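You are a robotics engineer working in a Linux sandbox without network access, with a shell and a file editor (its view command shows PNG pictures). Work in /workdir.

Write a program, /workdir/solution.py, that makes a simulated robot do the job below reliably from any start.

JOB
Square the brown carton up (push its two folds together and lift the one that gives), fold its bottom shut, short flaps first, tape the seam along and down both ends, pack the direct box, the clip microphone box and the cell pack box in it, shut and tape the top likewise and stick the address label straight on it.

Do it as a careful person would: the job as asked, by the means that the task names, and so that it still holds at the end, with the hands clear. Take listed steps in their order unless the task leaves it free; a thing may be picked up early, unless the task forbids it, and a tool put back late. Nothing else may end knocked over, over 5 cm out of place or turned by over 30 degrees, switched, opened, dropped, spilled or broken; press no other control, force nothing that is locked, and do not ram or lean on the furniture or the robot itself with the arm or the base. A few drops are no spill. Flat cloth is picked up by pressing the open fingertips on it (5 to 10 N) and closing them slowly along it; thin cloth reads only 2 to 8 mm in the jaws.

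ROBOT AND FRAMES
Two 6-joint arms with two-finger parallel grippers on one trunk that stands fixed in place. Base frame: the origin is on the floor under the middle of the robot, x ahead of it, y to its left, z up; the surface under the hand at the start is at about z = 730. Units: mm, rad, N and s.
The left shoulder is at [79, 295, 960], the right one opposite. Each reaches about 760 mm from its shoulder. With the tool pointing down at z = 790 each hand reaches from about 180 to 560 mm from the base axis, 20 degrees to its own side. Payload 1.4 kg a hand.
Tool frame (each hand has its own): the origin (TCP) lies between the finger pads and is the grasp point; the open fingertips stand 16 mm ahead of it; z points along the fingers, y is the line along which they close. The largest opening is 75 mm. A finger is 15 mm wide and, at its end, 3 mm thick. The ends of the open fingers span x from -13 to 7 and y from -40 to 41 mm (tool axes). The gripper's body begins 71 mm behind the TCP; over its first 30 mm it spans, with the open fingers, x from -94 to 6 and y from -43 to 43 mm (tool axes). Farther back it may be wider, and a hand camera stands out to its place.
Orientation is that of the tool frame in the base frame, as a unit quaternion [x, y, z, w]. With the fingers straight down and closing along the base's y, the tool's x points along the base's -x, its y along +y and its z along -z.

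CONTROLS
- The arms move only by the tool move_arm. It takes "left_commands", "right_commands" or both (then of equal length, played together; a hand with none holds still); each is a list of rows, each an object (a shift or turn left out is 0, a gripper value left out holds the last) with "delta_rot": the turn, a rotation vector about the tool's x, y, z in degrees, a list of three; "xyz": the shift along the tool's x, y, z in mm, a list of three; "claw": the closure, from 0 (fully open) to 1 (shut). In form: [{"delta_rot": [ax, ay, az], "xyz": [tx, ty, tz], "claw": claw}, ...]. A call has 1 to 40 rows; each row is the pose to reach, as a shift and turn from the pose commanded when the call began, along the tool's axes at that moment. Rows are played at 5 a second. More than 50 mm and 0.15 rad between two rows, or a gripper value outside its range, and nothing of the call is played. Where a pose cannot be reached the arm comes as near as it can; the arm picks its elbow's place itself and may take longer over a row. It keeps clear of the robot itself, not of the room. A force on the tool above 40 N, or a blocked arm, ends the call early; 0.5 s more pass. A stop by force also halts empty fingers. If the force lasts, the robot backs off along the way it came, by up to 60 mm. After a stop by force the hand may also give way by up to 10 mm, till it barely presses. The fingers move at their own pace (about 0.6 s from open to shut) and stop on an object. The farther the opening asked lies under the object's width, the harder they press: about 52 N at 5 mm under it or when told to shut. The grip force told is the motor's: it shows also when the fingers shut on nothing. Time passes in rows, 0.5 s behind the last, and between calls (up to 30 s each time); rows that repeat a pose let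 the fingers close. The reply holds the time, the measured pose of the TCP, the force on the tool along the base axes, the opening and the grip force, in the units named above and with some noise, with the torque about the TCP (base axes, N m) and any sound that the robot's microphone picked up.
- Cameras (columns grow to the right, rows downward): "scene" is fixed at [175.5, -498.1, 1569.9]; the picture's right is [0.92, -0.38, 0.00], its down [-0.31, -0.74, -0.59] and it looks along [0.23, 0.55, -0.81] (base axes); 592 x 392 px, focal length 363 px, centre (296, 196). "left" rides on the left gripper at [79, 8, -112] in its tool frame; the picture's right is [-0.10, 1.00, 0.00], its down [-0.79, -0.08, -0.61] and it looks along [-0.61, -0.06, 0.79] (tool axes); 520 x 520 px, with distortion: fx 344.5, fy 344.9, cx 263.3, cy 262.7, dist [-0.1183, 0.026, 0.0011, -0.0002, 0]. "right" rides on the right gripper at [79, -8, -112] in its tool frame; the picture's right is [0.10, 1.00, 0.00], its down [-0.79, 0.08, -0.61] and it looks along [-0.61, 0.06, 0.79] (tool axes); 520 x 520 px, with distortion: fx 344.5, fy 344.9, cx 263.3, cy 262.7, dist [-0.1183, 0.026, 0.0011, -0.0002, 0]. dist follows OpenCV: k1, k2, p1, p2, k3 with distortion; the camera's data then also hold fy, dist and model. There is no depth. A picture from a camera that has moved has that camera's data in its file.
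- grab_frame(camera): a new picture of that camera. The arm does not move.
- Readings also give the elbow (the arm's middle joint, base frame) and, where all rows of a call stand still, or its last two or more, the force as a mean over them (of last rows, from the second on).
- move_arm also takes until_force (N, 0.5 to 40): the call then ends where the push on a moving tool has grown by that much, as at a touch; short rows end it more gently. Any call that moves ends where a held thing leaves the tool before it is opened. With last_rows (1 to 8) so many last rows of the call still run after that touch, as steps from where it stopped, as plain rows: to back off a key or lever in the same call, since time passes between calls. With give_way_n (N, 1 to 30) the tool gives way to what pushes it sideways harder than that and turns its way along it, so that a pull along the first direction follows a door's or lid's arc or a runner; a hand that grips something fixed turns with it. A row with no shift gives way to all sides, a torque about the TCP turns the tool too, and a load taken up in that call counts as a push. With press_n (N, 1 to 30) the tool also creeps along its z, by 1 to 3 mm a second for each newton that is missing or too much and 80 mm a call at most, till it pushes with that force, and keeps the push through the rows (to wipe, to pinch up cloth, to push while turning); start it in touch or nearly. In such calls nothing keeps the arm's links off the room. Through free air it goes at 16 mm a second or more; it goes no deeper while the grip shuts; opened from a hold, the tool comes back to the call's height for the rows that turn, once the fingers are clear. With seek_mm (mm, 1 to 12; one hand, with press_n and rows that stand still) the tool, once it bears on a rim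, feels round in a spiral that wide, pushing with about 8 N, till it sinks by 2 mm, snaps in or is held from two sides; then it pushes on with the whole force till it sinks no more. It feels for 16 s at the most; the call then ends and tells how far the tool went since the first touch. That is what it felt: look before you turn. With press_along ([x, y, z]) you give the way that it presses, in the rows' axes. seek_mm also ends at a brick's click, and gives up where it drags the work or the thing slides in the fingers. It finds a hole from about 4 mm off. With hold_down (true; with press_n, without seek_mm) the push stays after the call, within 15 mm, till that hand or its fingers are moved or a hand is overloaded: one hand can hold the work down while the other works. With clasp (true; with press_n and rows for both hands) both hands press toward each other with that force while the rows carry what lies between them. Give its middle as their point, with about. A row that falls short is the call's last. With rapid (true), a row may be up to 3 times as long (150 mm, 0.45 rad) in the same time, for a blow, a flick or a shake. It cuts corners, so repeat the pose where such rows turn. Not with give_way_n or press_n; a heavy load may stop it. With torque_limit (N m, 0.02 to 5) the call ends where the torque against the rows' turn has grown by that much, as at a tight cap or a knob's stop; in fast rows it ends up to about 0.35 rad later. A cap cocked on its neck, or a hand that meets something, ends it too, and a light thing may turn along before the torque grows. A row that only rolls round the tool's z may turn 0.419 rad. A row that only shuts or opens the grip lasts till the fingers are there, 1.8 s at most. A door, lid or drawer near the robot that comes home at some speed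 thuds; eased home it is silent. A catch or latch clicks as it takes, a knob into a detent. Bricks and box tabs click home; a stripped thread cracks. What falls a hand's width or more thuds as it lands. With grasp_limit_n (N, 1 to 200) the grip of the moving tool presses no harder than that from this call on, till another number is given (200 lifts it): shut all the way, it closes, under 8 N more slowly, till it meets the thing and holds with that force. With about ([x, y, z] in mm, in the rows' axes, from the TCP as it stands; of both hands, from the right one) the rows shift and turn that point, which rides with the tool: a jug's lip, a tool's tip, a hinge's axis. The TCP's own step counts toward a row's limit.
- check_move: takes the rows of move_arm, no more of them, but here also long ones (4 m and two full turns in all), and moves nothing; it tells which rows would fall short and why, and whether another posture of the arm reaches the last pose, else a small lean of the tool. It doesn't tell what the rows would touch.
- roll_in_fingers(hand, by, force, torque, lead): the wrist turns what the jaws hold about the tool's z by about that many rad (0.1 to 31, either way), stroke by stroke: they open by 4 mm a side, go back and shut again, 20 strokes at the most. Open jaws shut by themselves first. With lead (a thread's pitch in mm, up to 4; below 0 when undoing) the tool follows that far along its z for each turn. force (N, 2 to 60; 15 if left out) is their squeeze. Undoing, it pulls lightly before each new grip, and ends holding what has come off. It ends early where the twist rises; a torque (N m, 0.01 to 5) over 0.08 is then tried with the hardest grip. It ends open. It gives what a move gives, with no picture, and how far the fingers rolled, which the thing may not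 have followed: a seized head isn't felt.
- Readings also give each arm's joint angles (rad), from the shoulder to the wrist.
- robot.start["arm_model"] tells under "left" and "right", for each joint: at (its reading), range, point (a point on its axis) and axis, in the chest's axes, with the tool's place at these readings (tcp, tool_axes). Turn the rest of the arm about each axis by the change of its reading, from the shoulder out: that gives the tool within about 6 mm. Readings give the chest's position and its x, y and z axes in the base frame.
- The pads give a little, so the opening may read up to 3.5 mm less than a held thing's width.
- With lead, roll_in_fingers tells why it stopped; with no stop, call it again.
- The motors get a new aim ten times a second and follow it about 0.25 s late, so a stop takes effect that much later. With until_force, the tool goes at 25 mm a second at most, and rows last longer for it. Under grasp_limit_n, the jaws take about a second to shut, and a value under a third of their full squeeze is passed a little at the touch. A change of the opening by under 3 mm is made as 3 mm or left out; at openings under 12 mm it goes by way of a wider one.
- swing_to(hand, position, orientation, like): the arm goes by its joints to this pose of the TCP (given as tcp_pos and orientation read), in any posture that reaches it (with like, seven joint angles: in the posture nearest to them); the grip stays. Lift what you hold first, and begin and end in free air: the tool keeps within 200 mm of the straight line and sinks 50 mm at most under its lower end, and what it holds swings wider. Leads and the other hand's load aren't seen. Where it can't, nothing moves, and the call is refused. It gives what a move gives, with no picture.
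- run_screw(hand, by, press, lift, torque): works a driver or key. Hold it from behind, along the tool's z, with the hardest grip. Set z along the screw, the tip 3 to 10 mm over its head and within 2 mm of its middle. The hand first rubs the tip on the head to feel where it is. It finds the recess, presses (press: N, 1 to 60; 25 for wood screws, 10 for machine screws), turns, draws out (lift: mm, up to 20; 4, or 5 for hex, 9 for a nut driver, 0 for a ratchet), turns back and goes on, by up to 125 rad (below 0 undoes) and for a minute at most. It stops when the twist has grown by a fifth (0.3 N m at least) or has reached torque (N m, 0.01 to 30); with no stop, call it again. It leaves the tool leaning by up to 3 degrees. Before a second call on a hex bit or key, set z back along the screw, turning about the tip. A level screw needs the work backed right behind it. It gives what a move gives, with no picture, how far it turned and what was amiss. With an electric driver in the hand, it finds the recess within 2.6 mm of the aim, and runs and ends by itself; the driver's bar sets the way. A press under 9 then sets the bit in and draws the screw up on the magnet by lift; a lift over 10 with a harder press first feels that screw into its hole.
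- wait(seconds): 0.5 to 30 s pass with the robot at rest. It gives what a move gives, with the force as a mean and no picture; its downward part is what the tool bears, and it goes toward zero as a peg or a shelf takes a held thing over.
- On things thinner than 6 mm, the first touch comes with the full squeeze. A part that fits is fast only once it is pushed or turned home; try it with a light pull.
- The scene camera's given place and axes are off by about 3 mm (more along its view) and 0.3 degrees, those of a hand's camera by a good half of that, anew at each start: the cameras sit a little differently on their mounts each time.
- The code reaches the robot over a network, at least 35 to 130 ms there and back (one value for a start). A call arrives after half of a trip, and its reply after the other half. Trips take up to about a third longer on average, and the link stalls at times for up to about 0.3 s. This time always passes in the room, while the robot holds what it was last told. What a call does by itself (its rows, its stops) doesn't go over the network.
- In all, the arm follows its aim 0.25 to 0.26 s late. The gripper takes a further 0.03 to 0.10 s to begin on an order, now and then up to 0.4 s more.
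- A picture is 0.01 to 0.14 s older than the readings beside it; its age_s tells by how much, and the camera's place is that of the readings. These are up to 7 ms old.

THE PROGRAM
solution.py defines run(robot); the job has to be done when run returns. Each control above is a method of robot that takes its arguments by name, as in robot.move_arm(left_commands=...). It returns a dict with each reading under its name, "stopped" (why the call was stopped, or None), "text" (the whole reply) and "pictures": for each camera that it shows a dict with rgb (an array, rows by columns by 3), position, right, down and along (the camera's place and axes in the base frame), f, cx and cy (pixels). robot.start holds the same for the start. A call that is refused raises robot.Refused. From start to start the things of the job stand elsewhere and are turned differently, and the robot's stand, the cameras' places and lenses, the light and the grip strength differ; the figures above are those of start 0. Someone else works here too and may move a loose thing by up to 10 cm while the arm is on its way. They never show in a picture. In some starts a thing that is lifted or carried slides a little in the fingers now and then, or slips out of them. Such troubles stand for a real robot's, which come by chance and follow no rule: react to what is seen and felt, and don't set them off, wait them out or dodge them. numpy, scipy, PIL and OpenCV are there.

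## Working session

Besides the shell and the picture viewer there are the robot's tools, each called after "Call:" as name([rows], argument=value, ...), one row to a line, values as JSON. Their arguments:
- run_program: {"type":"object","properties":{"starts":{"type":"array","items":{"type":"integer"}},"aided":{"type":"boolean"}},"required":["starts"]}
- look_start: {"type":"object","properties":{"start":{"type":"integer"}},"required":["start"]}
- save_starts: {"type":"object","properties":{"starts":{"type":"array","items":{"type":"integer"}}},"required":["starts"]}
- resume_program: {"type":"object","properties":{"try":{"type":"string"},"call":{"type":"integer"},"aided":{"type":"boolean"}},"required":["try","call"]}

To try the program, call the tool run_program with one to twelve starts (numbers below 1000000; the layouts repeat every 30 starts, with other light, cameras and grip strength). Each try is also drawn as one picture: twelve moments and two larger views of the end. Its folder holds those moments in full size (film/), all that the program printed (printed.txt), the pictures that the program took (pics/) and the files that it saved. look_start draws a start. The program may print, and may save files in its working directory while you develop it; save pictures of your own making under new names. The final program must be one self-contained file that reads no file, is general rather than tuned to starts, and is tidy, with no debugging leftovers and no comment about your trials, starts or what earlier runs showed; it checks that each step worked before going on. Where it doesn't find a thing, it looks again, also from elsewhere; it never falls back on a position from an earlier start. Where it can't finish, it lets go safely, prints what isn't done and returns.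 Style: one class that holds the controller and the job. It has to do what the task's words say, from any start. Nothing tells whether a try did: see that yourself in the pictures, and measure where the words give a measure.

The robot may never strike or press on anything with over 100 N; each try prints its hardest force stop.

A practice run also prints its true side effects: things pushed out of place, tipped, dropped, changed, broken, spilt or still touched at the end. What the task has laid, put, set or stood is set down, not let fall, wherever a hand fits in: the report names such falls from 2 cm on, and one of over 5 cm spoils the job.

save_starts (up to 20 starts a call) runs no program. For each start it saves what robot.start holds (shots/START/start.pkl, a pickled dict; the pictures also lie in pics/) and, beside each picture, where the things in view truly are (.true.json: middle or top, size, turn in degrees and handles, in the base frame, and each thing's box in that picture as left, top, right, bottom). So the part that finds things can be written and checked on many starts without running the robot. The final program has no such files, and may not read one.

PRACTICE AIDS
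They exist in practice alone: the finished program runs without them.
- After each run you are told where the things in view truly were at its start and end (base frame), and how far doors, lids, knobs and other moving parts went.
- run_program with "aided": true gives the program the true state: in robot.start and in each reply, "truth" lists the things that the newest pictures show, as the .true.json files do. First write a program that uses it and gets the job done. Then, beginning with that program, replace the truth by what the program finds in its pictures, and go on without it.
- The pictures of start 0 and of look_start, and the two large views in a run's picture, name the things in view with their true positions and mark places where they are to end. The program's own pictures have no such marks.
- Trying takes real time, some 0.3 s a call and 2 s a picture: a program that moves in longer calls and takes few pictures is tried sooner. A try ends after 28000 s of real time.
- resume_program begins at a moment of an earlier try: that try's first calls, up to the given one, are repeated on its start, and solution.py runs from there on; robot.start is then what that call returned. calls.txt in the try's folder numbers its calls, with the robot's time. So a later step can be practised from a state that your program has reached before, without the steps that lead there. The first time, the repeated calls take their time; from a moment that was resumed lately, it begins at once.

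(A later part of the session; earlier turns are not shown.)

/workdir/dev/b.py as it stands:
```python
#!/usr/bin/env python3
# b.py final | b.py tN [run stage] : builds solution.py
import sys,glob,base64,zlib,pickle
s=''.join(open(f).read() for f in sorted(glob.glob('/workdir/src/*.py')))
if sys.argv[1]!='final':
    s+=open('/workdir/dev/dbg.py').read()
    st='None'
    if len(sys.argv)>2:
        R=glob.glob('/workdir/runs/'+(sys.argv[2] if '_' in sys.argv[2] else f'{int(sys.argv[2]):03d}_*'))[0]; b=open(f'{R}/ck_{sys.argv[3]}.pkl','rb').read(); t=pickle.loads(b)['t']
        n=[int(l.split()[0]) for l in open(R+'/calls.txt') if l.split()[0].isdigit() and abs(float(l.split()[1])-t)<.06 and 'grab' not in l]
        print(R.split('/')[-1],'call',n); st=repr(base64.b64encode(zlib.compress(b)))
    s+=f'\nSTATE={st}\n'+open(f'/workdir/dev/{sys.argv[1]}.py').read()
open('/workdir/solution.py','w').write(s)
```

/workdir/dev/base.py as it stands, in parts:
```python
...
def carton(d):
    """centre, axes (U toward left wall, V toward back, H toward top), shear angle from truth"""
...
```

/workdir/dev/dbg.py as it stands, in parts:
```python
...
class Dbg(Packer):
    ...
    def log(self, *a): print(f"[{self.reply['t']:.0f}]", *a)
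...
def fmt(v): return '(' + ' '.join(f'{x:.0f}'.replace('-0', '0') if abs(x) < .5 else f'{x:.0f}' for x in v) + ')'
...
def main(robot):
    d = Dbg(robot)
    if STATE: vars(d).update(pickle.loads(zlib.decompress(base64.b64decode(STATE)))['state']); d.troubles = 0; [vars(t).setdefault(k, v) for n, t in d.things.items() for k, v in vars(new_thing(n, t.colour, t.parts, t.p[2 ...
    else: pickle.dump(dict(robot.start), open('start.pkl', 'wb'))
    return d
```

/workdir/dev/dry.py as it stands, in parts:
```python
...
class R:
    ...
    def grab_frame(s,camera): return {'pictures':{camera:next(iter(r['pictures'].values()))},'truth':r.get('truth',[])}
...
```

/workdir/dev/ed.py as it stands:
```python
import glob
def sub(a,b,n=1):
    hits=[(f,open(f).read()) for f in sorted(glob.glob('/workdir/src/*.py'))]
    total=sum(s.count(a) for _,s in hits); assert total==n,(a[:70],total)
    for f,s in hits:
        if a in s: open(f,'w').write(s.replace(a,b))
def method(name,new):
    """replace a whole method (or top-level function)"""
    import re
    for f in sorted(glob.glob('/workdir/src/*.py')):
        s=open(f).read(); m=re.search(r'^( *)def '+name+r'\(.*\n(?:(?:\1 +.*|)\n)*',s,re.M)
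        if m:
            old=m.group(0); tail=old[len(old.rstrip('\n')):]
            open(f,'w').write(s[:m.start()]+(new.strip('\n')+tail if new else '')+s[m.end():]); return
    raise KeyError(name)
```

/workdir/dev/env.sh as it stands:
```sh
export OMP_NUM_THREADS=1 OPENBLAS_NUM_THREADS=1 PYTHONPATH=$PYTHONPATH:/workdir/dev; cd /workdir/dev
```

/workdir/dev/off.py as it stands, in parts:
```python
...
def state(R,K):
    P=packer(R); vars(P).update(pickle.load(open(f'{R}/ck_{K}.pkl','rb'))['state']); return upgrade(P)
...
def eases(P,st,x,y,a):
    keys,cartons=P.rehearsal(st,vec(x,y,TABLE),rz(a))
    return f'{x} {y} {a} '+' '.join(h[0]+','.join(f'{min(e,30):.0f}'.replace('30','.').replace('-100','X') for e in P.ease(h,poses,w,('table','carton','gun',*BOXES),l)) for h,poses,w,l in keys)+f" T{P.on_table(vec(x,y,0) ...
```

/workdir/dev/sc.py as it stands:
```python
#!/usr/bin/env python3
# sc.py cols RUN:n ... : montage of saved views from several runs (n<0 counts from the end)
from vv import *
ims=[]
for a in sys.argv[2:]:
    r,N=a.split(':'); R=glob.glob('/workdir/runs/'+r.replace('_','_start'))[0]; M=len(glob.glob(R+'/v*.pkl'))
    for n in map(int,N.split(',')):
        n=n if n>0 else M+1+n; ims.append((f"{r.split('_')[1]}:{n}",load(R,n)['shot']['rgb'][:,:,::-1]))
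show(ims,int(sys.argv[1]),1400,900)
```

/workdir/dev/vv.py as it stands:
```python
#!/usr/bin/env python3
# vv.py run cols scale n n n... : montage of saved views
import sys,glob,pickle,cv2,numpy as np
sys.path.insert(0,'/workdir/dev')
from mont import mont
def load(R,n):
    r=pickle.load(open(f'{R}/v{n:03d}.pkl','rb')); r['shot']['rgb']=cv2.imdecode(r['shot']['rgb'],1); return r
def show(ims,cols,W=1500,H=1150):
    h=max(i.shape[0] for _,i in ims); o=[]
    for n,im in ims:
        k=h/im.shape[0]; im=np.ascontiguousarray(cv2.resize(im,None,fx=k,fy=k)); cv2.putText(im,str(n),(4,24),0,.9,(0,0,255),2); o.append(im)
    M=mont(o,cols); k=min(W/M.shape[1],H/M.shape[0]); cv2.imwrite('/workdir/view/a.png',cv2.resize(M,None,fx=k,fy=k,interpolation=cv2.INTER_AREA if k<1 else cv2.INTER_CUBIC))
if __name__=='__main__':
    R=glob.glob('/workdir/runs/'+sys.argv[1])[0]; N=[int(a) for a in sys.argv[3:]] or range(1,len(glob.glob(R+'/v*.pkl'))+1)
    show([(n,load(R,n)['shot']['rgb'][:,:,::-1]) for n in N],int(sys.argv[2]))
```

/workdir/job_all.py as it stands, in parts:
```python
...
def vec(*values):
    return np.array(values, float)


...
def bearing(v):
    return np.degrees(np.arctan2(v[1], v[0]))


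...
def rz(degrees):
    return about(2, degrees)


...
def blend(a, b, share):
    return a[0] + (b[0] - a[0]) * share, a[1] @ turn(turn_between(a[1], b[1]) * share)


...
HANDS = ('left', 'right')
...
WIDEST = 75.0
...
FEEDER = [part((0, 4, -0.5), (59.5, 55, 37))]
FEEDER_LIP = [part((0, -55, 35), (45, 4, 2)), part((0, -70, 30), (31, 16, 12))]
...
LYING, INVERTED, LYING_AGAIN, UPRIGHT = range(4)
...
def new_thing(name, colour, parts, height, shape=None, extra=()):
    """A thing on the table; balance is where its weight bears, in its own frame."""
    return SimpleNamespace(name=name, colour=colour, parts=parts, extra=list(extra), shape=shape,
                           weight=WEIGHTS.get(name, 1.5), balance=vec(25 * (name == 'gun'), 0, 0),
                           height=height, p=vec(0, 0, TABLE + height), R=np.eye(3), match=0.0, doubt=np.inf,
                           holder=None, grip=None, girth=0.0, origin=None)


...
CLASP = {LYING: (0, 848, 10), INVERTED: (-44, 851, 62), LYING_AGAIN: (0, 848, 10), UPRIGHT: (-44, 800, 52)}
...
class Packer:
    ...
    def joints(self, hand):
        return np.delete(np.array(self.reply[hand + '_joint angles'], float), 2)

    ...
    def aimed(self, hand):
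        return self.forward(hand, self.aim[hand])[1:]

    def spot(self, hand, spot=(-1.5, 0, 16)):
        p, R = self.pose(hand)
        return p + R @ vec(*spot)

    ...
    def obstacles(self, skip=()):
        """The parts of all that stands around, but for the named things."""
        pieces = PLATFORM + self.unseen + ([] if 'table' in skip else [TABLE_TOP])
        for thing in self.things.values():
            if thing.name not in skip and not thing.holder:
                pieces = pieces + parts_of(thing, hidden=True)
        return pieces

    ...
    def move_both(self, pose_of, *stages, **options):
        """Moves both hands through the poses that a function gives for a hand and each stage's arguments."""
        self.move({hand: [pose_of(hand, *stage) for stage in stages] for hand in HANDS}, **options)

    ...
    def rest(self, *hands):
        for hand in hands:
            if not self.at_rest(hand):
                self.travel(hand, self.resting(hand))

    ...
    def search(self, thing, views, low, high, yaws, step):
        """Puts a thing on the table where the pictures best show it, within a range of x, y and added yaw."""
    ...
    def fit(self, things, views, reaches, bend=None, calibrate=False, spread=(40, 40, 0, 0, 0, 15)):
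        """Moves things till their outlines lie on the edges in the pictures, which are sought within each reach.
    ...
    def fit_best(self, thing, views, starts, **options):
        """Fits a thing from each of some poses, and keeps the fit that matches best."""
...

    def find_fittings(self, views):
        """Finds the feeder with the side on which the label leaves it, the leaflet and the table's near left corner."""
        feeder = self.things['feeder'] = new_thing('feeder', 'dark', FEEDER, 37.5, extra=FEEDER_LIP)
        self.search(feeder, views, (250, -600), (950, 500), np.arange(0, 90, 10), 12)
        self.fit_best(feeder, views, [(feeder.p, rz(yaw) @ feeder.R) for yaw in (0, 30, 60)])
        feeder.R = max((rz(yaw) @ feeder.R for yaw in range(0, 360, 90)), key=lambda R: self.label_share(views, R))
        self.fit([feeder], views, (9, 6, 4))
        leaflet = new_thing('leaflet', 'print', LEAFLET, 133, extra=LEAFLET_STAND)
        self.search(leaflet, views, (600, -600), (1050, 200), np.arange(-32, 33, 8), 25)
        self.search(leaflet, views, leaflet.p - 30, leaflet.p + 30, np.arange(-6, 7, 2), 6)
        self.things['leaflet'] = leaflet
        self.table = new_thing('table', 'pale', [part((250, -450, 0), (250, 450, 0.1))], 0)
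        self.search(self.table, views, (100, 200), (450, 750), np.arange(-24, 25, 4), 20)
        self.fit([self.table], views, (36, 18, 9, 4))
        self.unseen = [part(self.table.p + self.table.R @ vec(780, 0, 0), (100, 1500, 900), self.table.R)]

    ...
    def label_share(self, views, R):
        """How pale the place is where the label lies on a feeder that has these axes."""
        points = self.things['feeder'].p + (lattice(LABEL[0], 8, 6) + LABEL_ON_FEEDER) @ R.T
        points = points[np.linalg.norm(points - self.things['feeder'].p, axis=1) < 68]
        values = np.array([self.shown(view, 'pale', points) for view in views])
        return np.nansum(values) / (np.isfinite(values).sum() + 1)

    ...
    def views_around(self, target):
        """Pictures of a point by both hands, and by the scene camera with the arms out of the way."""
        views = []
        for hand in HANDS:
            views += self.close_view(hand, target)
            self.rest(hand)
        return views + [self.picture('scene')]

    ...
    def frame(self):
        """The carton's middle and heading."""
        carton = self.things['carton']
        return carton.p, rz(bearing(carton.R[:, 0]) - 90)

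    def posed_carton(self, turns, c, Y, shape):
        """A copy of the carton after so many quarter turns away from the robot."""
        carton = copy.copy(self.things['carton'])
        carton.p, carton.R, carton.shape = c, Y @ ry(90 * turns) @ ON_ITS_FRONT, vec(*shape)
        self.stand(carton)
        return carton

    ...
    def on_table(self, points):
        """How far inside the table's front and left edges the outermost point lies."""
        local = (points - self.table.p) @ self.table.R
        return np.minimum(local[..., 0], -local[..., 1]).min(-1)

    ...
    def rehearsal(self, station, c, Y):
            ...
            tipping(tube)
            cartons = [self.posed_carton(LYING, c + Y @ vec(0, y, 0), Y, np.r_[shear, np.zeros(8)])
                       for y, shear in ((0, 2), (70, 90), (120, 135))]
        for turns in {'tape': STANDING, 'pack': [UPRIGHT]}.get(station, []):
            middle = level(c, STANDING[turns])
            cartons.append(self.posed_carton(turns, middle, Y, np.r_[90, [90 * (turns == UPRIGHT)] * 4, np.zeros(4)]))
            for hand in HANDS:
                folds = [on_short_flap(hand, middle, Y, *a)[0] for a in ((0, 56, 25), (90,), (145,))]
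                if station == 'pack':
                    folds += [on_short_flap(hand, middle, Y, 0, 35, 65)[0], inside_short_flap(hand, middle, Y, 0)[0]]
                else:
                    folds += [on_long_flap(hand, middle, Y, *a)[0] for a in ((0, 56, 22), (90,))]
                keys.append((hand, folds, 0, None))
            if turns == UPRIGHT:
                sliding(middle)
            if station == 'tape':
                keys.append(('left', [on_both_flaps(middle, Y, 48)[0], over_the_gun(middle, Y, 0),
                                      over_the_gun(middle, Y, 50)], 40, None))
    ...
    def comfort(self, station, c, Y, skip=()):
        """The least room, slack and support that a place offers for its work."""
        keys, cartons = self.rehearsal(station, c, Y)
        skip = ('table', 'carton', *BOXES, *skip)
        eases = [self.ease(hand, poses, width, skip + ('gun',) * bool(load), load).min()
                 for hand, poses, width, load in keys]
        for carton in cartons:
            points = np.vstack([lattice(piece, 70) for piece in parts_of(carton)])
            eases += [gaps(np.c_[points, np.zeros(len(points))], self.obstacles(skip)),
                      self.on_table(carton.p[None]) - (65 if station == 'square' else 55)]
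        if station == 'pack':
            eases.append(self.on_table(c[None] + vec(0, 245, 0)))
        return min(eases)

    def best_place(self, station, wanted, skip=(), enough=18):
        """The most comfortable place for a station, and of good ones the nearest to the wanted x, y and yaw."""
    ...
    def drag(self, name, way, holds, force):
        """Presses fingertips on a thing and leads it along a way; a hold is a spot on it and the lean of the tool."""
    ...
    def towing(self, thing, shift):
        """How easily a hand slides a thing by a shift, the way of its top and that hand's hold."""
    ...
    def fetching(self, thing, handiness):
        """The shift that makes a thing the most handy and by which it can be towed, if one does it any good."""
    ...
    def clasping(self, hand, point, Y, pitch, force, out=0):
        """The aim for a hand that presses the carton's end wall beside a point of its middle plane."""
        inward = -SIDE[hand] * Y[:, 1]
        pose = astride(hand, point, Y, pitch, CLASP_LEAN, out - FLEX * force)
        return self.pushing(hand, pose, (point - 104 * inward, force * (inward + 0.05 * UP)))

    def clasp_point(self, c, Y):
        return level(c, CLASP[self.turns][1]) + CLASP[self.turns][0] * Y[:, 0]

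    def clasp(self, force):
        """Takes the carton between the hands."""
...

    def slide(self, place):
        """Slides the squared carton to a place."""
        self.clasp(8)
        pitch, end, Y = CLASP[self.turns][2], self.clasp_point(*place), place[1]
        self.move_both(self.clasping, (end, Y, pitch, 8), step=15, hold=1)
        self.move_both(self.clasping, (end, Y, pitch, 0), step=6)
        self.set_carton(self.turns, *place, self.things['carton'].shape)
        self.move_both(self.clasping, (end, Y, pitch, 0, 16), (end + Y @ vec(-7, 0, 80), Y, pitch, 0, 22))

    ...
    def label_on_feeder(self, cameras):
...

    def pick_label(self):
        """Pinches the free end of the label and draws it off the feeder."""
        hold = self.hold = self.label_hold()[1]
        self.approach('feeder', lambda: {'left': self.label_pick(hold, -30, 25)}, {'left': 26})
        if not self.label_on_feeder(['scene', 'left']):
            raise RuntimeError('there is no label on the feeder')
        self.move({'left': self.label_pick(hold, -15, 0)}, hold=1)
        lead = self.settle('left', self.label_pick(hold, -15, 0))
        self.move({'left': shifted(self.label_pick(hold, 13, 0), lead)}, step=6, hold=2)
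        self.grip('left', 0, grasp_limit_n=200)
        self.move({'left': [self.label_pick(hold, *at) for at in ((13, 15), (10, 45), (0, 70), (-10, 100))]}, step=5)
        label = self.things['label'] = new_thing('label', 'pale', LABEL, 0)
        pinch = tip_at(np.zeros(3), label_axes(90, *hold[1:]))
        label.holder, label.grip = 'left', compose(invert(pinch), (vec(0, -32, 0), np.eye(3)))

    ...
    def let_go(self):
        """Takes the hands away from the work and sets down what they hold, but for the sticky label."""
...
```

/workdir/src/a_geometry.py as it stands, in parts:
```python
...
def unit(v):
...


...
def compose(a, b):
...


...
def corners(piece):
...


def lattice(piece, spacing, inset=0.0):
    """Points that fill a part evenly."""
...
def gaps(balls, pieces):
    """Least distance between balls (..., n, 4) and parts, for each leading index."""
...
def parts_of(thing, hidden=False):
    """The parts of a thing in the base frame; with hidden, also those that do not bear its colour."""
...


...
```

```bash
. /workdir/dev/env.sh; python3 - <<'E'
from ed import *
sub('''        if station == 'pack':
            cartons.append(self.posed_carton(UPRIGHT, c, Y, np.r_[90, [90] * 4, -60''','''        if station == 'slide':
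            keys += [(hand, [self.clasping(hand, self.clasp_point(c, Y), Y, CLASP[self.turns][2], 0)], WIDEST, None)
                     for hand in HANDS]
            cartons.append(self.posed_carton(self.turns, c, Y, self.things['carton'].shape))
        if station == 'pack':
            cartons.append(self.posed_carton(UPRIGHT, c, Y, np.r_[90, [90] * 4, -60''')
sub('''    def slide(self, place):
        """Slides the squared carton to a place."""
        self.clasp(8)
        pitch, end, Y = CLASP[self.turns][2], self.clasp_point(*place), place[1]
        self.move_both(self.clasping, (end, Y, pitch, 8), step=15, hold=1)
''','''    def slide_way(self, place):
        """The places through which the squared carton best gets past the other things to a place."""
        (a, A), (b, B) = self.frame(), place
        lanes = np.r_[a[0], b[0], min(a[0], b[0]) - vec(20, 40)]

        def worth(way):
            legs = list(zip([(a, A)] + way, way))
            room = min(self.comfort('slide', *blend(*leg, share)) for leg in legs for share in (0.2, 0.4, 0.6, 0.8, 1))
            return min(room, 25) - 0.03 * sum(np.linalg.norm((p[0] - q[0])[:2]) for p, q in legs)

        return max([[place]] + [[(vec(x, *a[1:]), A), (vec(x, *b[1:]), B), place] for x in lanes], key=worth)

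    def slide(self, place):
        """Slides the squared carton to a place."""
        way = self.slide_way(place)
        self.clasp(8)
        pitch, end, Y = CLASP[self.turns][2], self.clasp_point(*place), place[1]
        self.move_both(self.clasping, *[(self.clasp_point(c, A), A, pitch, 8) for c, A in way], step=15, hold=1)
''')
sub('''    def find_fittings(self, views):
        """Finds the feeder with the side on which the label leaves it, the leaflet and the table's near left corner."""
        feeder = self.things['feeder'] = new_thing('feeder', 'dark', FEEDER, 37.5, extra=FEEDER_LIP)
        self.search(feeder, views, (250, -600), (950, 500), np.arange(0, 90, 10), 12)
        self.fit_best(feeder, views, [(feeder.p, rz(yaw) @ feeder.R) for yaw in (0, 30, 60)])
        feeder.R = max((rz(yaw) @ feeder.R for yaw in range(0, 360, 90)), key=lambda R: self.label_share(views, R))
        self.fit([feeder], views, (9, 6, 4))
''','''    def find_feeder(self, views, low, high):
        """Finds the feeder within a range of x and y, and the side on which the label leaves it."""
        feeder = self.things['feeder'] = new_thing('feeder', 'dark', FEEDER, 37.5, extra=FEEDER_LIP)
        self.search(feeder, views, low, high, np.arange(0, 90, 10), 12)
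        self.fit_best(feeder, views, [(feeder.p, rz(yaw) @ feeder.R) for yaw in (0, 30, 60)])
        feeder.R = max((rz(yaw) @ feeder.R for yaw in range(0, 360, 90)), key=lambda R: self.label_share(views, R))
        self.fit([feeder], views, (9, 6, 4))

    def find_fittings(self, views):
        """Finds the feeder, the leaflet and the table's near left corner."""
        self.find_feeder(views, (250, -600), (950, 500))
''')
sub('''        if not self.label_on_feeder(['scene', 'left']):
            raise RuntimeError('there is no label on the feeder')
''','''        if not self.label_on_feeder(['scene', 'left']):
            place = self.things['feeder'].p
            self.find_feeder(self.views_around(place), place - 130, place + 130)
            raise RuntimeError('the label is not where it was')
''')
E
cat > /tmp/g.py <<'E'
from off import *
for s in (42,53,30,54):
    P=state(f'/workdir/runs/086_start{s}',5); t=time.time(); w=P.slide_way(P.stations['pack'])
    a=P.frame(); print(s,a[0],[p[:2] for p,_ in w],[round(P.comfort('slide',*blend(p,q,k))) for p,q in zip([a]+w,w) for k in (.25,.5,.75,1)],'straight',[round(P.comfort('slide',*blend(a,w[-1],k))) for k in (0,.25,.5,.75,1)],round(time.time()-t,1))
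E
python3 /tmp/g.py; sed -n 1,40p ../runs/086_start52/log.txt | grep -v "^Trying\|see carton" | cut -c1-170
```

```text
42 [428.2 -99.1 785. ] [array([387. , -99.1]), array([387.,  63.]), array([387.,  63.])] [25, 21, 16, 8, 9, 12, 3, 9, 9, 9, 9, 9] straight [29, 21, 8, 0, 9] 0.4
53 [ 423.7 -102.5  783.6] [array([ 390. , -102.5]), array([390.,   3.]), array([410.,   3.])] [20, 16, 13, 10, 10, 12, 12, 9, 14, 19, 20, 17] straight [16, 3, 4, 7, 17] 0.4
30 [ 399.1 -131.2  783.9] [array([ 420. , -131.2]), array([420.,  45.]), array([420.,  45.])] [17, 19, 21, 23, 23, 26, 26, 20, 20, 20, 20, 20] straight [15, 16, 22, 24, 20] 0.4
54 [ 406.  -126.6  785.4] [array([ 410. , -126.6]), array([410.,  33.]), array([410.,  33.])] [18, 18, 19, 19, 18, 21, 27, 23, 23, 23, 23, 23] straight [18, 17, 21, 27, 23] 0.4
[0] == 0 find the things cpu0
[96] == 1 make room cpu16
[96] drag gun
[128]  see gun s24,r25 ok m0.56 d2.7 (597 -625 759) e(-1 35 0) -58 tilt0
[128] take right gun
[131]  see gun s26,r27 NO m0.56 d2.7 (597 -625 759) e(-1 35 0) -58 tilt0
[135] TROUBLE the fingers have missed the gun ['prepare', 'ready_gun', 'carry_gun', 'f', 'take']
[135] recover
[145] views_around
[152]  see gun r30,s31 ok m0.66 d1.5 (594 -656 759)
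[152] drag gun
[164] STOP stopped in row 8 (right hand): the force on the tool passed its limit at 40 N (the readings are from after the stop); the commanded pose is now the me ['tow', 
[166] TROUBLE a move was stopped: stopped in row 8 (right hand): the force on the tool passed its limit at 40 N (the readings are from after the stop); the commanded pose
[166] recover
[174] drag gun
[189]  see gun s40,r41 ok m0.61 d1.6 (593 -659 759) e(-1 0 0) -1 tilt0
[189] drag gun
[202]  see gun s44,r45 NO m0.82 d1.0 (571 -622 759) e(-23 36 0) 0 tilt0
[202] views_around
[207]  see gun r46,s47 ok m0.59 d1.1 (590 -653 759)
[207] drag gun
[222]  see gun s50,r51 ok m0.63 d1.4 (594 -651 759) e(-3 1 0) -1 tilt0
[222] drag gun
[235]  see gun s54,r55 ok m0.63 d1.5 (601 -635 759) e(-1 2 0) -0 tilt0
[235] drag gun
[247]  see gun s58,r59 ok m0.71 d1.2 (621 -600 759) e(1 4 0) -0 tilt0
[247] TROUBLE there is no place for the gun ['prepare', 'ready_gun']
[247] recover
[253]  see gun s62 ok m0.83 d2.6 (615 -601 759)
[253] take right gun
[258]  see gun s63,r64 ok m0.50 d1.6 (615 -602 759) e(-5 2 0) -1 tilt0
```

```bash
. /workdir/dev/env.sh; python3 - <<'E'
from ed import *
sub('''        for carton in cartons:
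            points = np.vstack([lattice(piece, 70) for piece in parts_of(carton)])
            eases += [gaps(np.c_[points, np.zeros(len(points))], self.obstacles(skip)),
                      self.on_table(carton.p[None]) - (65 if station == 'square' else 55)]
''','''        for carton in cartons:
            eases += [gap_between(parts_of(carton), self.obstacles(skip)),
                      self.on_table(carton.p[None]) - (65 if station == 'square' else 55)]
''')
E
grep -n "def gaps" -B22 -A22 ../src/a_geometry.py; python3 sc.py 4 086_52:22,23,24,25,38,39,40,41
```

```text
201-
202-def part(centre, half, R=np.eye(3), sides=4):
203-    """A block, or with more sides a cylinder about its z."""
204-    return SimpleNamespace(centre=vec(*centre), half=vec(*half), R=R, sides=sides)
205-
206-
207-def corners(piece):
208-    angles = (np.arange(piece.sides) + 0.5) * 360 / piece.sides
209-    ring = np.c_[cos(angles), sin(angles)] * (np.sqrt(2) if piece.sides == 4 else 1.01)
210-    local = np.vstack([np.c_[ring, np.full(piece.sides, z)] for z in (-1, 1)])
211-    return piece.centre + (local * piece.half) @ piece.R.T
212-
213-
214-def lattice(piece, spacing, inset=0.0):
215-    """Points that fill a part evenly."""
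216-    spans = np.maximum(piece.half - inset, 0)
217-    local = np.array(list(itertools.product(*[np.linspace(-h, h, 1 + int(np.ceil(2 * h / spacing))) for h in spans])))
218-    if piece.sides > 4:
219-        local = local[np.linalg.norm(local[:, :2], axis=1) <= spans[0] * 1.05]
220-    return piece.centre + local @ piece.R.T
221-
222-
223:def gaps(balls, pieces):
224-    """Least distance between balls (..., n, 4) and parts, for each leading index."""
225-    R = np.array([piece.R for piece in pieces])
226-    centre = np.einsum('ki,kij->kj', [piece.centre for piece in pieces], R)
227-    local = (balls[..., :3] @ np.concatenate(R, 1)).reshape(balls.shape[:-1] + (-1, 3)) - centre
228-    beyond = np.abs(local) - np.array([piece.half for piece in pieces])
229-    outside = np.maximum(beyond, 0)
230-    distance = np.sqrt(np.einsum('...i,...i', outside, outside)) + np.minimum(beyond.max(-1), 0)
231-    return (distance.min(-1) - balls[..., 3]).min(-1)
232-
233-
234-def ball_gaps(a, b):
235-    """Least distance between two sets of balls, for each leading index."""
236-    square = ((a[..., :3] ** 2).sum(-1)[..., None] + (b[..., :3] ** 2).sum(-1)[..., None, :]
237-              - 2 * a[..., :3] @ np.swapaxes(b[..., :3], -1, -2))
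238-    return (np.sqrt(np.maximum(square, 0)) - a[..., 3:] - b[..., None, :, 3]).min((-1, -2))
239-
240-
241-BOXES = {'direct box': ('orange', vec(98, 47, 35)),
242-         'clip microphone box': ('purple', vec(109, 44, 32)),
243-         'cell pack box': ('green', vec(61, 51, 29))}
244-WEIGHTS = {'gun': 3.5, 'carton': 0.0, 'label': 0.0}
245-ROLLER = vec(141.5, -50.5, 0)
```

View /workdir/view/a.png

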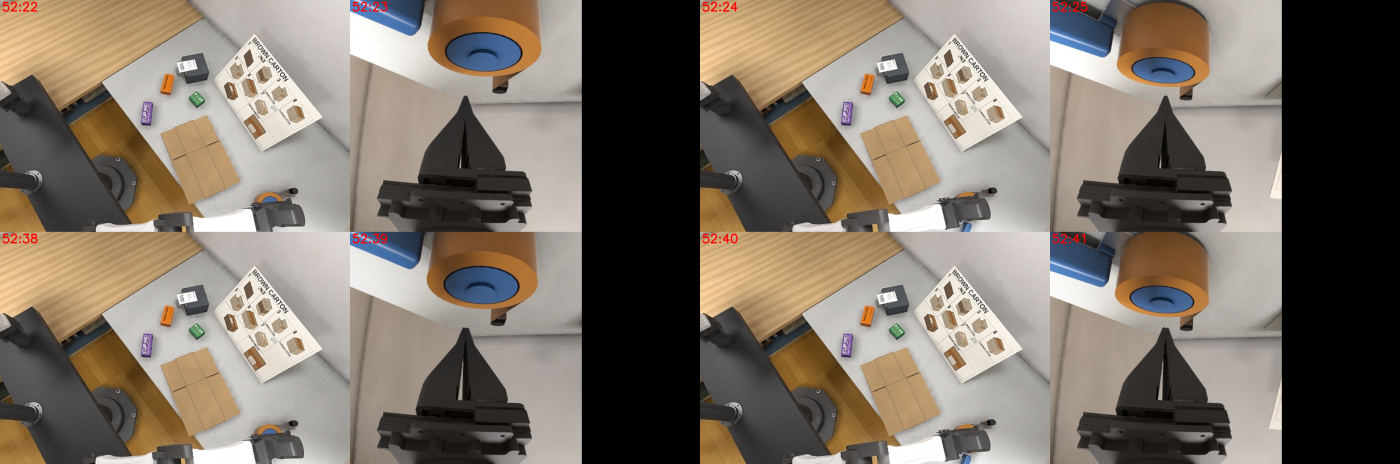

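```bash
. /workdir/dev/env.sh; python3 - <<'E'
from ed import *
sub('''def ball_gaps(a, b):''','''def gap_between(pieces, others):
    """Least distance between two sets of parts."""
    own = np.vstack([lattice(piece, 70) for piece in pieces])
    foreign = np.vstack([corners(piece) for piece in others])
    return min(gaps(np.c_[own, np.zeros(len(own))], others), gaps(np.c_[foreign, np.zeros(len(foreign))], pieces))


def ball_gaps(a, b):''')
E
python3 /tmp/g.py 2>&1 | tail -0; cat > /tmp/g.py <<'E'
from off import *
for s in (42,53,30,54):
    P=state(f'/workdir/runs/086_start{s}',5); t=time.time(); P.stations['pack']=P.best_place('pack', vec(410, 45, 0), ['gun']); w=P.slide_way(P.stations['pack'])
    a=P.frame(); print(s,a[0],[p[:2] for p,_ in w],[round(P.comfort('slide',*blend(p,q,k))) for p,q in zip([a]+w,w) for k in (.25,.5,.75,1)],'straight',[round(P.comfort('slide',*blend(a,w[-1],k))) for k in (0,.25,.5,.75,1)],round(time.time()-t,1))
E
python3 /tmp/g.py; sed -n 241,262p ../src/a_geometry.py; grep -n "def new_thing" -A8 ../src/a_geometry.py; cat > t6.py <<'E'
def run(robot):
    d = main(robot); gun = d.things['gun']
    def truth():
        for c in ('right','scene'):
            t = {t['name']: t for t in robot.grab_frame(camera=c).get('truth', [])}.get('blue tape gun')
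            if t: return np.r_[t['centre'], t['yaw']]
    old = d.move
    def move(paths, **k):
        old(paths, **k); d.log('   tip', fmt(d.spot('right', (6, 0, 16))), 'aim', fmt(compose(d.aimed('right'), (vec(6, 0, 16), np.eye(3)))[0]), 'F', fmt(d.reply['right_contact_force']), 'q3', round(d.joints('right')[2], 2))
    d.move = move
    for force, beyond in ((8, 0), (14, 0), (8, 26), (14, 26)):
        shift = d.fetching(gun, d.gun_handiness)
        if shift is None: break
        ease, way, holds = d.towing(gun, shift); h = holds['right']
        holds['right'] = (-beyond * unit(shift), *h[1:])
        d.log('TOW', force, beyond, fmt(shift), round(ease), h[1:], fmt(way[0][0]))
        try: d.drag('gun', way, holds, force)
        except RuntimeError as e: d.log(e); d.let_go()
        d.rest('right'); t = truth(); d.log('true', t); gun.p, gun.R = t[:3], rz(t[3])
E
cd ..; python3 dev/b.py t6 086_start52 1
```

```text
42 [428.2 -99.1 785. ] [array([375.,  45.])] [20, 10, 0, 6] straight [29, 20, 10, 0, 6] 0.8
53 [ 423.7 -102.5  783.6] [array([ 399. , -102.5]), array([399.,  21.]), array([399.,  21.])] [19, 18, 16, 13, 15, 11, 11, 10, 10, 10, 10, 10] straight [16, 3, -1, 5, 10] 0.9
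30 [ 399.1 -131.2  783.9] [array([ 420. , -131.2]), array([420.,  45.]), array([420.,  45.])] [17, 19, 21, 23, 23, 26, 26, 20, 20, 20, 20, 20] straight [15, 16, 22, 24, 20] 0.9
54 [ 406.  -126.6  785.4] [array([ 410. , -126.6]), array([410.,  33.]), array([410.,  33.])] [18, 18, 19, 19, 18, 21, 27, 23, 23, 23, 23, 23] straight [18, 17, 21, 27, 23] 0.9
def ball_gaps(a, b):
    """Least distance between two sets of balls, for each leading index."""
    square = ((a[..., :3] ** 2).sum(-1)[..., None] + (b[..., :3] ** 2).sum(-1)[..., None, :]
              - 2 * a[..., :3] @ np.swapaxes(b[..., :3], -1, -2))
    return (np.sqrt(np.maximum(square, 0)) - a[..., 3:] - b[..., None, :, 3]).min((-1, -2))


BOXES = {'direct box': ('orange', vec(98, 47, 35)),
         'clip microphone box': ('purple', vec(109, 44, 32)),
         'cell pack box': ('green', vec(61, 51, 29))}
WEIGHTS = {'gun': 3.5, 'carton': 0.0, 'label': 0.0}
ROLLER = vec(141.5, -50.5, 0)
GUN = [part((38, 9, -0.5), (53, 53, 24), sides=20), part((-86.5, -18.5, 0), (17.5, 13, 62.5), ry(90), sides=8)]
GUN_NOSE = [part((95, -35, 0), (58, 27, 28))]
FEEDER = [part((0, 4, -0.5), (59.5, 55, 37))]
FEEDER_LIP = [part((0, -55, 35), (45, 4, 2)), part((0, -70, 30), (31, 16, 12))]
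LABEL = [part((0, 0, 0), (28, 45, 0.3))]
LABEL_ON_FEEDER = vec(0, -38, 37.5)
LEAFLET = [part((0, 0, 0), (2, 210, 148), ry(27))]
LEAFLET_STAND = [part((20, 0, -8), (20, 228, 148), ry(27))]
PLATFORM = [part((-135, 0, 426), (300, 440, 426)), part((0, 0, 1200), (80, 70, 500))]
TABLE_TOP = part((700, 0, TABLE - 200), (900, 1500, 200))
298:def new_thing(name, colour, parts, height, shape=None, extra=()):
299-    """A thing on the table; balance is where its weight bears, in its own frame."""
300-    return SimpleNamespace(name=name, colour=colour, parts=parts, extra=list(extra), shape=shape,
301-                           weight=WEIGHTS.get(name, 1.5), balance=vec(25 * (name == 'gun'), 0, 0),
302-                           height=height, p=vec(0, 0, TABLE + height), R=np.eye(3), match=0.0, doubt=np.inf,
303-                           holder=None, grip=None, girth=0.0, origin=None)
086_start52 call [43]
```

```bash
. /workdir/dev/env.sh; sed -i "s/holds\['right'\] = (-beyond \* unit(shift), \*h\[1:\])/holds['right'] = (-beyond * unit(shift) + gun.R @ vec(13, 9, 0), *h[1:])/" t6.py; cd ..; python3 dev/b.py t6 086_start52 1; cd dev; python3 - <<'E'
from off import *
P=state('/workdir/runs/086_start42',5); f=P.things['feeder']; print(P.table.p,bearing(P.table.R[:,0]),corners(parts_of(f)[0])[:4,:2].round().tolist(), corners(parts_of(f,True)[2])[:4,:2].round().tolist())
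for x in (350,360,375,387):
    print(x,[round(P.comfort('slide',vec(x,y,783),rz(0))) for y in (-100,-70,-40,-10,20,45)], eases(P,'slide',x,0,0), eases(P,'pack',x,45,0))
E
```

```text
086_start52 call [43]
[193.5 395.5 730. ] -0.018766738784225995 [[588.0, 42.0], [622.0, 156.0], [516.0, 187.0], [482.0, 73.0]] [[487.0, 101.0], [505.0, 161.0], [474.0, 170.0], [457.0, 110.0]]
350 [-19, -19, -19, -19, -19, -19] 350 0 0 l-19 r-19 T157 350 45 0 l.,.,.,26,. r.,.,.,.,. l-21,21 r-21,26 l.,. l.,. l.,. T157
360 [-9, -9, -9, -9, -9, -9] 360 0 0 l-9 r-9 T167 360 45 0 l.,.,.,26,. r.,.,.,.,. l-11,24 r-11,29 l.,. l.,. l.,. T167
375 [1, 0, 3, 6, 6, 6] 375 0 0 l6 r6 T182 375 45 0 l.,.,.,27,. r.,.,.,.,. l4,28 r4,. l.,. l.,. l29,. T182
387 [6, 5, 7, 11, 0, 0] 387 0 0 l18 r13 T194 387 45 0 l.,.,.,28,. r.,.,.,.,. l13,. r16,. l.,. l.,. l19,. T194
```

```bash
. /workdir/dev/env.sh; python3 - <<'E'
from ed import *
method('slide_way','''    def slide_way(self, place):
        """The places through which the squared carton best gets past the other things to a place."""
        start = self.frame()

        def lane(x, *shares):
            return [(vec(x, *c[1:]), Y) for c, Y in (blend(start, place, share) for share in shares)]

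        def worth(way):
            legs = list(zip([start] + way, way))
            room = min(self.comfort('slide', *blend(*leg, share)) for leg in legs for share in (0.25, 0.5, 0.75, 1))
            return min(room, 20) - 0.05 * sum(np.linalg.norm((a[0] - b[0])[:2]) for a, b in legs)

        nearest = min(start[0][0], place[0][0])
        lanes = [lane(nearest - back, *shares) for back in (0, 15, 35) for shares in ((0, 1), (0.5, 1), (0, 0.5))]
        return max([stops + [place] for stops in [[]] + lanes], key=worth)
''')
E
python3 /tmp/g.py; cd ..; python3 dev/b.py t6 086_start52 1
```

```text
42 [428.2 -99.1 785. ] [array([375. , -27.1]), array([375.,  45.]), array([375.,  45.])] [21, 15, 10, 1, 2, 3, 4, 6, 6, 6, 6, 6] straight [29, 20, 10, 0, 6] 1.2
53 [ 423.7 -102.5  783.6] [array([ 399. , -102.5]), array([399.,  21.]), array([399.,  21.])] [19, 18, 16, 13, 15, 11, 11, 10, 10, 10, 10, 10] straight [16, 3, -1, 5, 10] 1.1
30 [ 399.1 -131.2  783.9] [array([420.,  45.])] [16, 22, 24, 20] straight [15, 16, 22, 24, 20] 1.1
54 [ 406.  -126.6  785.4] [array([410.,  33.])] [17, 21, 27, 23] straight [18, 17, 21, 27, 23] 1.1
086_start52 call [43]
```

Call:
resume_program(try="086_start52", call=43, aided=true)

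```text
start 52: the program crashed; ended at 116 s after 10 calls; force stops 0; side effects: none; picture: runs/087_start52/film.png
truly, at the start (base frame, mm): direct box middle [651.0, 64.0, 748.0], turned 40.0 degrees; brown carton inside top [517.0, -229.0, 803.0], turned -106.0 degrees; clip microphone box middle [478.0, 1.0, 746.0], turned 48.0 degrees; cell pack box middle [713.0, -89.0, 745.0], turned -90.0 degrees; address label middle [770.0, 62.0, 805.0], turned -115.0 degrees; brown carton front bottom flap middle [477.0, -217.0, 732.0], turned to 0.0 degrees (shut 90.0, open 0.0); brown carton left bottom flap middle [489.0, -189.0, 738.0], turned to 0.0 degrees (shut 90.0, open 0.0); brown carton back bottom flap middle [439.0, -352.0, 741.0], turned to 0.0 degrees (shut 90.0, open 0.0); brown carton left wall middle [568.0, -212.0, 738.0], turned to 2.0 degrees (shut 90.0, open 0.0); brown carton back wall middle [522.0, -375.0, 741.0], turned to 178.0 degrees (shut 90.0, open 0.0); brown carton left top flap middle [647.0, -234.0, 738.0], turned to 0.0 degrees (shut 90.0, open 0.0); brown carton front top flap middle [643.0, -264.0, 732.0], turned to 0.0 degrees (shut 90.0, open 0.0); brown carton back top flap middle [605.0, -399.0, 741.0], turned to 0.0 degrees (shut 90.0, open 0.0)
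truly, at the end (base frame, mm): direct box middle [651.0, 64.0, 748.0], turned 40.0 degrees; brown carton inside top [517.0, -229.0, 803.0], turned -106.0 degrees; clip microphone box middle [478.0, 1.0, 746.0], turned 48.0 degrees; cell pack box middle [713.0, -89.0, 745.0], turned -90.0 degrees; address label middle [770.0, 62.0, 805.0], turned -115.0 degrees
truly, parts that move: brown carton front bottom flap turns from 90 (shut) to 0 (open) degrees: 0 at the start, 0 to 0 on the way, 0 at the end; brown carton left bottom flap turns from 90 (shut) to 0 (open) degrees: 0 at the start, 0 to 0 on the way, 0 at the end; brown carton back bottom flap turns from 90 (shut) to 0 (open) degrees: 0 at the start, 0 to 0 on the way, 0 at the end; brown carton left wall turns from 90 (shut) to 0 (open) degrees: 2 at the start, 2 to 2 on the way, 2 at the end; brown carton back wall turns from 90 (shut) to 0 (open) degrees: 178 at the start, 178 to 178 on the way, 178 at the end; brown carton left top flap turns from 90 (shut) to 0 (open) degrees: 0 at the start, 0 to 0 on the way, 0 at the end; brown carton front top flap turns from 90 (shut) to 0 (open) degrees: 0 at the start, 0 to 0 on the way, 0 at the end; brown carton back top flap turns from 90 (shut) to 0 (open) degrees: 0 at the start, 0 to 0 on the way, 0 at the end
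Traceback (most recent call last):
  File "solution.py", line 2707, in run
    d.rest('right'); t = truth(); d.log('true', t); gun.p, gun.R = t[:3], rz(t[3])
                                                                   ~^^^^
TypeError: 'NoneType' object is not subscriptable
```

```bash
. /workdir/dev/env.sh; cat ../runs/087_start52/log.txt | cut -c1-150; sed -i "s/        d.rest('right'); t = truth().*/        d.place(gun, d.views_around(gun.p)); d.log('now', fmt(gun.p), round(bearing(gun.R[:, 0])), gun.match)/" t6.py; cd ..; python3 dev/b.py t6 086_start52 1
```

```text
[96] TOW 8 0 (-20 35 0) 15 (np.float64(-32.14702585829624), 0, 46) (619 -651 782)
[96] drag gun
[103]    tip (628 -637 788) aim (628 -638 788) F (-4 3 0) q3 0.87
[106]    tip (631 -639 783) aim (604 -623 754) F (0 0 9) q3 0.87
[109]    tip (608 -595 776) aim (574 -574 745) F (3 -3 8) q3 1.21
[111]    tip (608 -602 820) aim (608 -603 822) F (1 -1 0) q3 1.16
[116] true None
086_start52 call [43]
```

Call:
resume_program(try="086_start52", call=43, aided=true)

```text
start 52: the program ran to its end; ended at 160 s after 34 calls; force stops 0; side effects: none; picture: runs/088_start52/film.png
truly, at the start (base frame, mm): direct box middle [651.0, 64.0, 748.0], turned 40.0 degrees; brown carton inside top [517.0, -229.0, 803.0], turned -106.0 degrees; clip microphone box middle [478.0, 1.0, 746.0], turned 48.0 degrees; cell pack box middle [713.0, -89.0, 745.0], turned -90.0 degrees; address label middle [770.0, 62.0, 805.0], turned -115.0 degrees; brown carton front bottom flap middle [477.0, -217.0, 732.0], turned to 0.0 degrees (shut 90.0, open 0.0); brown carton left bottom flap middle [489.0, -189.0, 738.0], turned to 0.0 degrees (shut 90.0, open 0.0); brown carton back bottom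 flap middle [439.0, -352.0, 741.0], turned to 0.0 degrees (shut 90.0, open 0.0); brown carton left wall middle [568.0, -212.0, 738.0], turned to 2.0 degrees (shut 90.0, open 0.0); brown carton back wall middle [522.0, -375.0, 741.0], turned to 178.0 degrees (shut 90.0, open 0.0); brown carton left top flap middle [647.0, -234.0, 738.0], turned to 0.0 degrees (shut 90.0, open 0.0); brown carton front top flap middle [643.0, -264.0, 732.0], turned to 0.0 degrees (shut 90.0, open 0.0); brown carton back top flap middle [605.0, -399.0, 741.0], turned to 0.0 degrees (shut 90.0, open 0.0)
truly, at the end (base frame, mm): direct box middle [651.0, 64.0, 748.0], turned 40.0 degrees; brown carton inside top [517.0, -228.0, 803.0], turned -105.0 degrees; clip microphone box middle [478.0, 1.0, 746.0], turned 48.0 degrees; cell pack box middle [713.0, -89.0, 745.0], turned -90.0 degrees; address label middle [770.0, 62.0, 805.0], turned -115.0 degrees
truly, parts that move: brown carton front bottom flap turns from 90 (shut) to 0 (open) degrees: 0 at the start, 0 to 0 on the way, 0 at the end; brown carton left bottom flap turns from 90 (shut) to 0 (open) degrees: 0 at the start, 0 to 0 on the way, 0 at the end; brown carton back bottom flap turns from 90 (shut) to 0 (open) degrees: 0 at the start, 0 to 0 on the way, 0 at the end; brown carton left wall turns from 90 (shut) to 0 (open) degrees: 2 at the start, 2 to 2 on the way, 2 at the end; brown carton back wall turns from 90 (shut) to 0 (open) degrees: 178 at the start, 178 to 178 on the way, 178 at the end; brown carton left top flap turns from 90 (shut) to 0 (open) degrees: 0 at the start, 0 to 0 on the way, 0 at the end; brown carton front top flap turns from 90 (shut) to 0 (open) degrees: 0 at the start, 0 to 0 on the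 way, 0 at the end; brown carton back top flap turns from 90 (shut) to 0 (open) degrees: 0 at the start, 0 to 0 on the way, 0 at the end
```

```bash
. /workdir/dev/env.sh; cat ../runs/088_start52/log.txt | cut -c1-150; python3 -c "
from off import *
print(state('/workdir/runs/086_start52',1).things['gun'].p)"; python3 sc.py 4 088_52:1,2,3,4,5,6,7,8 2>&1 | tail -1; ls ../runs/088_start52/v*
```

```text
[96] TOW 8 0 (-20 35 0) 15 (np.float64(-32.14702585829624), 0, 46) (619 -651 782)
[96] drag gun
[103]    tip (629 -637 790) aim (628 -638 788) F (-4 3 0) q3 0.87
[106]    tip (631 -639 782) aim (604 -623 754) F (1 -1 9) q3 0.87
[109]    tip (609 -596 777) aim (574 -574 745) F (4 -4 9) q3 1.21
[111]    tip (608 -603 820) aim (608 -603 822) F (0 0 -1) q3 1.17
[111] views_around
[118]  see gun r24,s25 ok m0.60 d1.0 (592 -649 759)
[118] now (592 -649 759) 27 0.6029411764705882
[118] TOW 14 0 (-40 69 0) 15 (np.float64(-31.34527211360642), 0, 46) (614 -638 782)
[118] drag gun
[124]    tip (622 -622 790) aim (622 -624 788) F (0 0 2) q3 1.01
[128]    tip (624 -623 778) aim (579 -597 736) F (-1 1 16) q3 1.01
[132]    tip (578 -546 773) aim (521 -508 729) F (3 -5 16) q3 1.54
[135]    tip (583 -553 820) aim (582 -554 822) F (1 -1 -1) q3 1.49
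[135] views_around
[141]  see gun r28,s29 ok m0.64 d1.0 (564 -605 759)
[141] now (564 -605 759) 35 0.6390977443609023
[141] TOW 8 26 (-20 35 0) 15 (np.float64(-28.987045584155844), 0, 38) (585 -591 782)
[141] drag gun
[147]    tip (604 -597 790) aim (603 -598 788) F (-4 2 0) q3 0.95
[150]    tip (599 -595 779) aim (582 -586 760) F (-1 1 14) q3 0.96
[152]    tip (583 -560 778) aim (549 -535 754) F (2 -4 12) q3 1.26
[155]    tip (584 -564 820) aim (583 -564 822) F (-0 0 -1) q3 1.2
[155] views_around
[160] now (549 -574 759) 35 0.6753246753246753
[ 595.  -659.5  759. ]
FileNotFoundError: [Errno 2] No such file or directory: '/workdir/runs/088_start52/v001.pkl'
../runs/088_start52/v022.pkl
../runs/088_start52/v023.pkl
../runs/088_start52/v024.pkl
../runs/088_start52/v025.pkl
../runs/088_start52/v026.pkl
../runs/088_start52/v027.pkl
../runs/088_start52/v028.pkl
../runs/088_start52/v029.pkl
../runs/088_start52/v030.pkl
../runs/088_start52/v031.pkl
../runs/088_start52/v032.pkl
../runs/088_start52/v033.pkl
```

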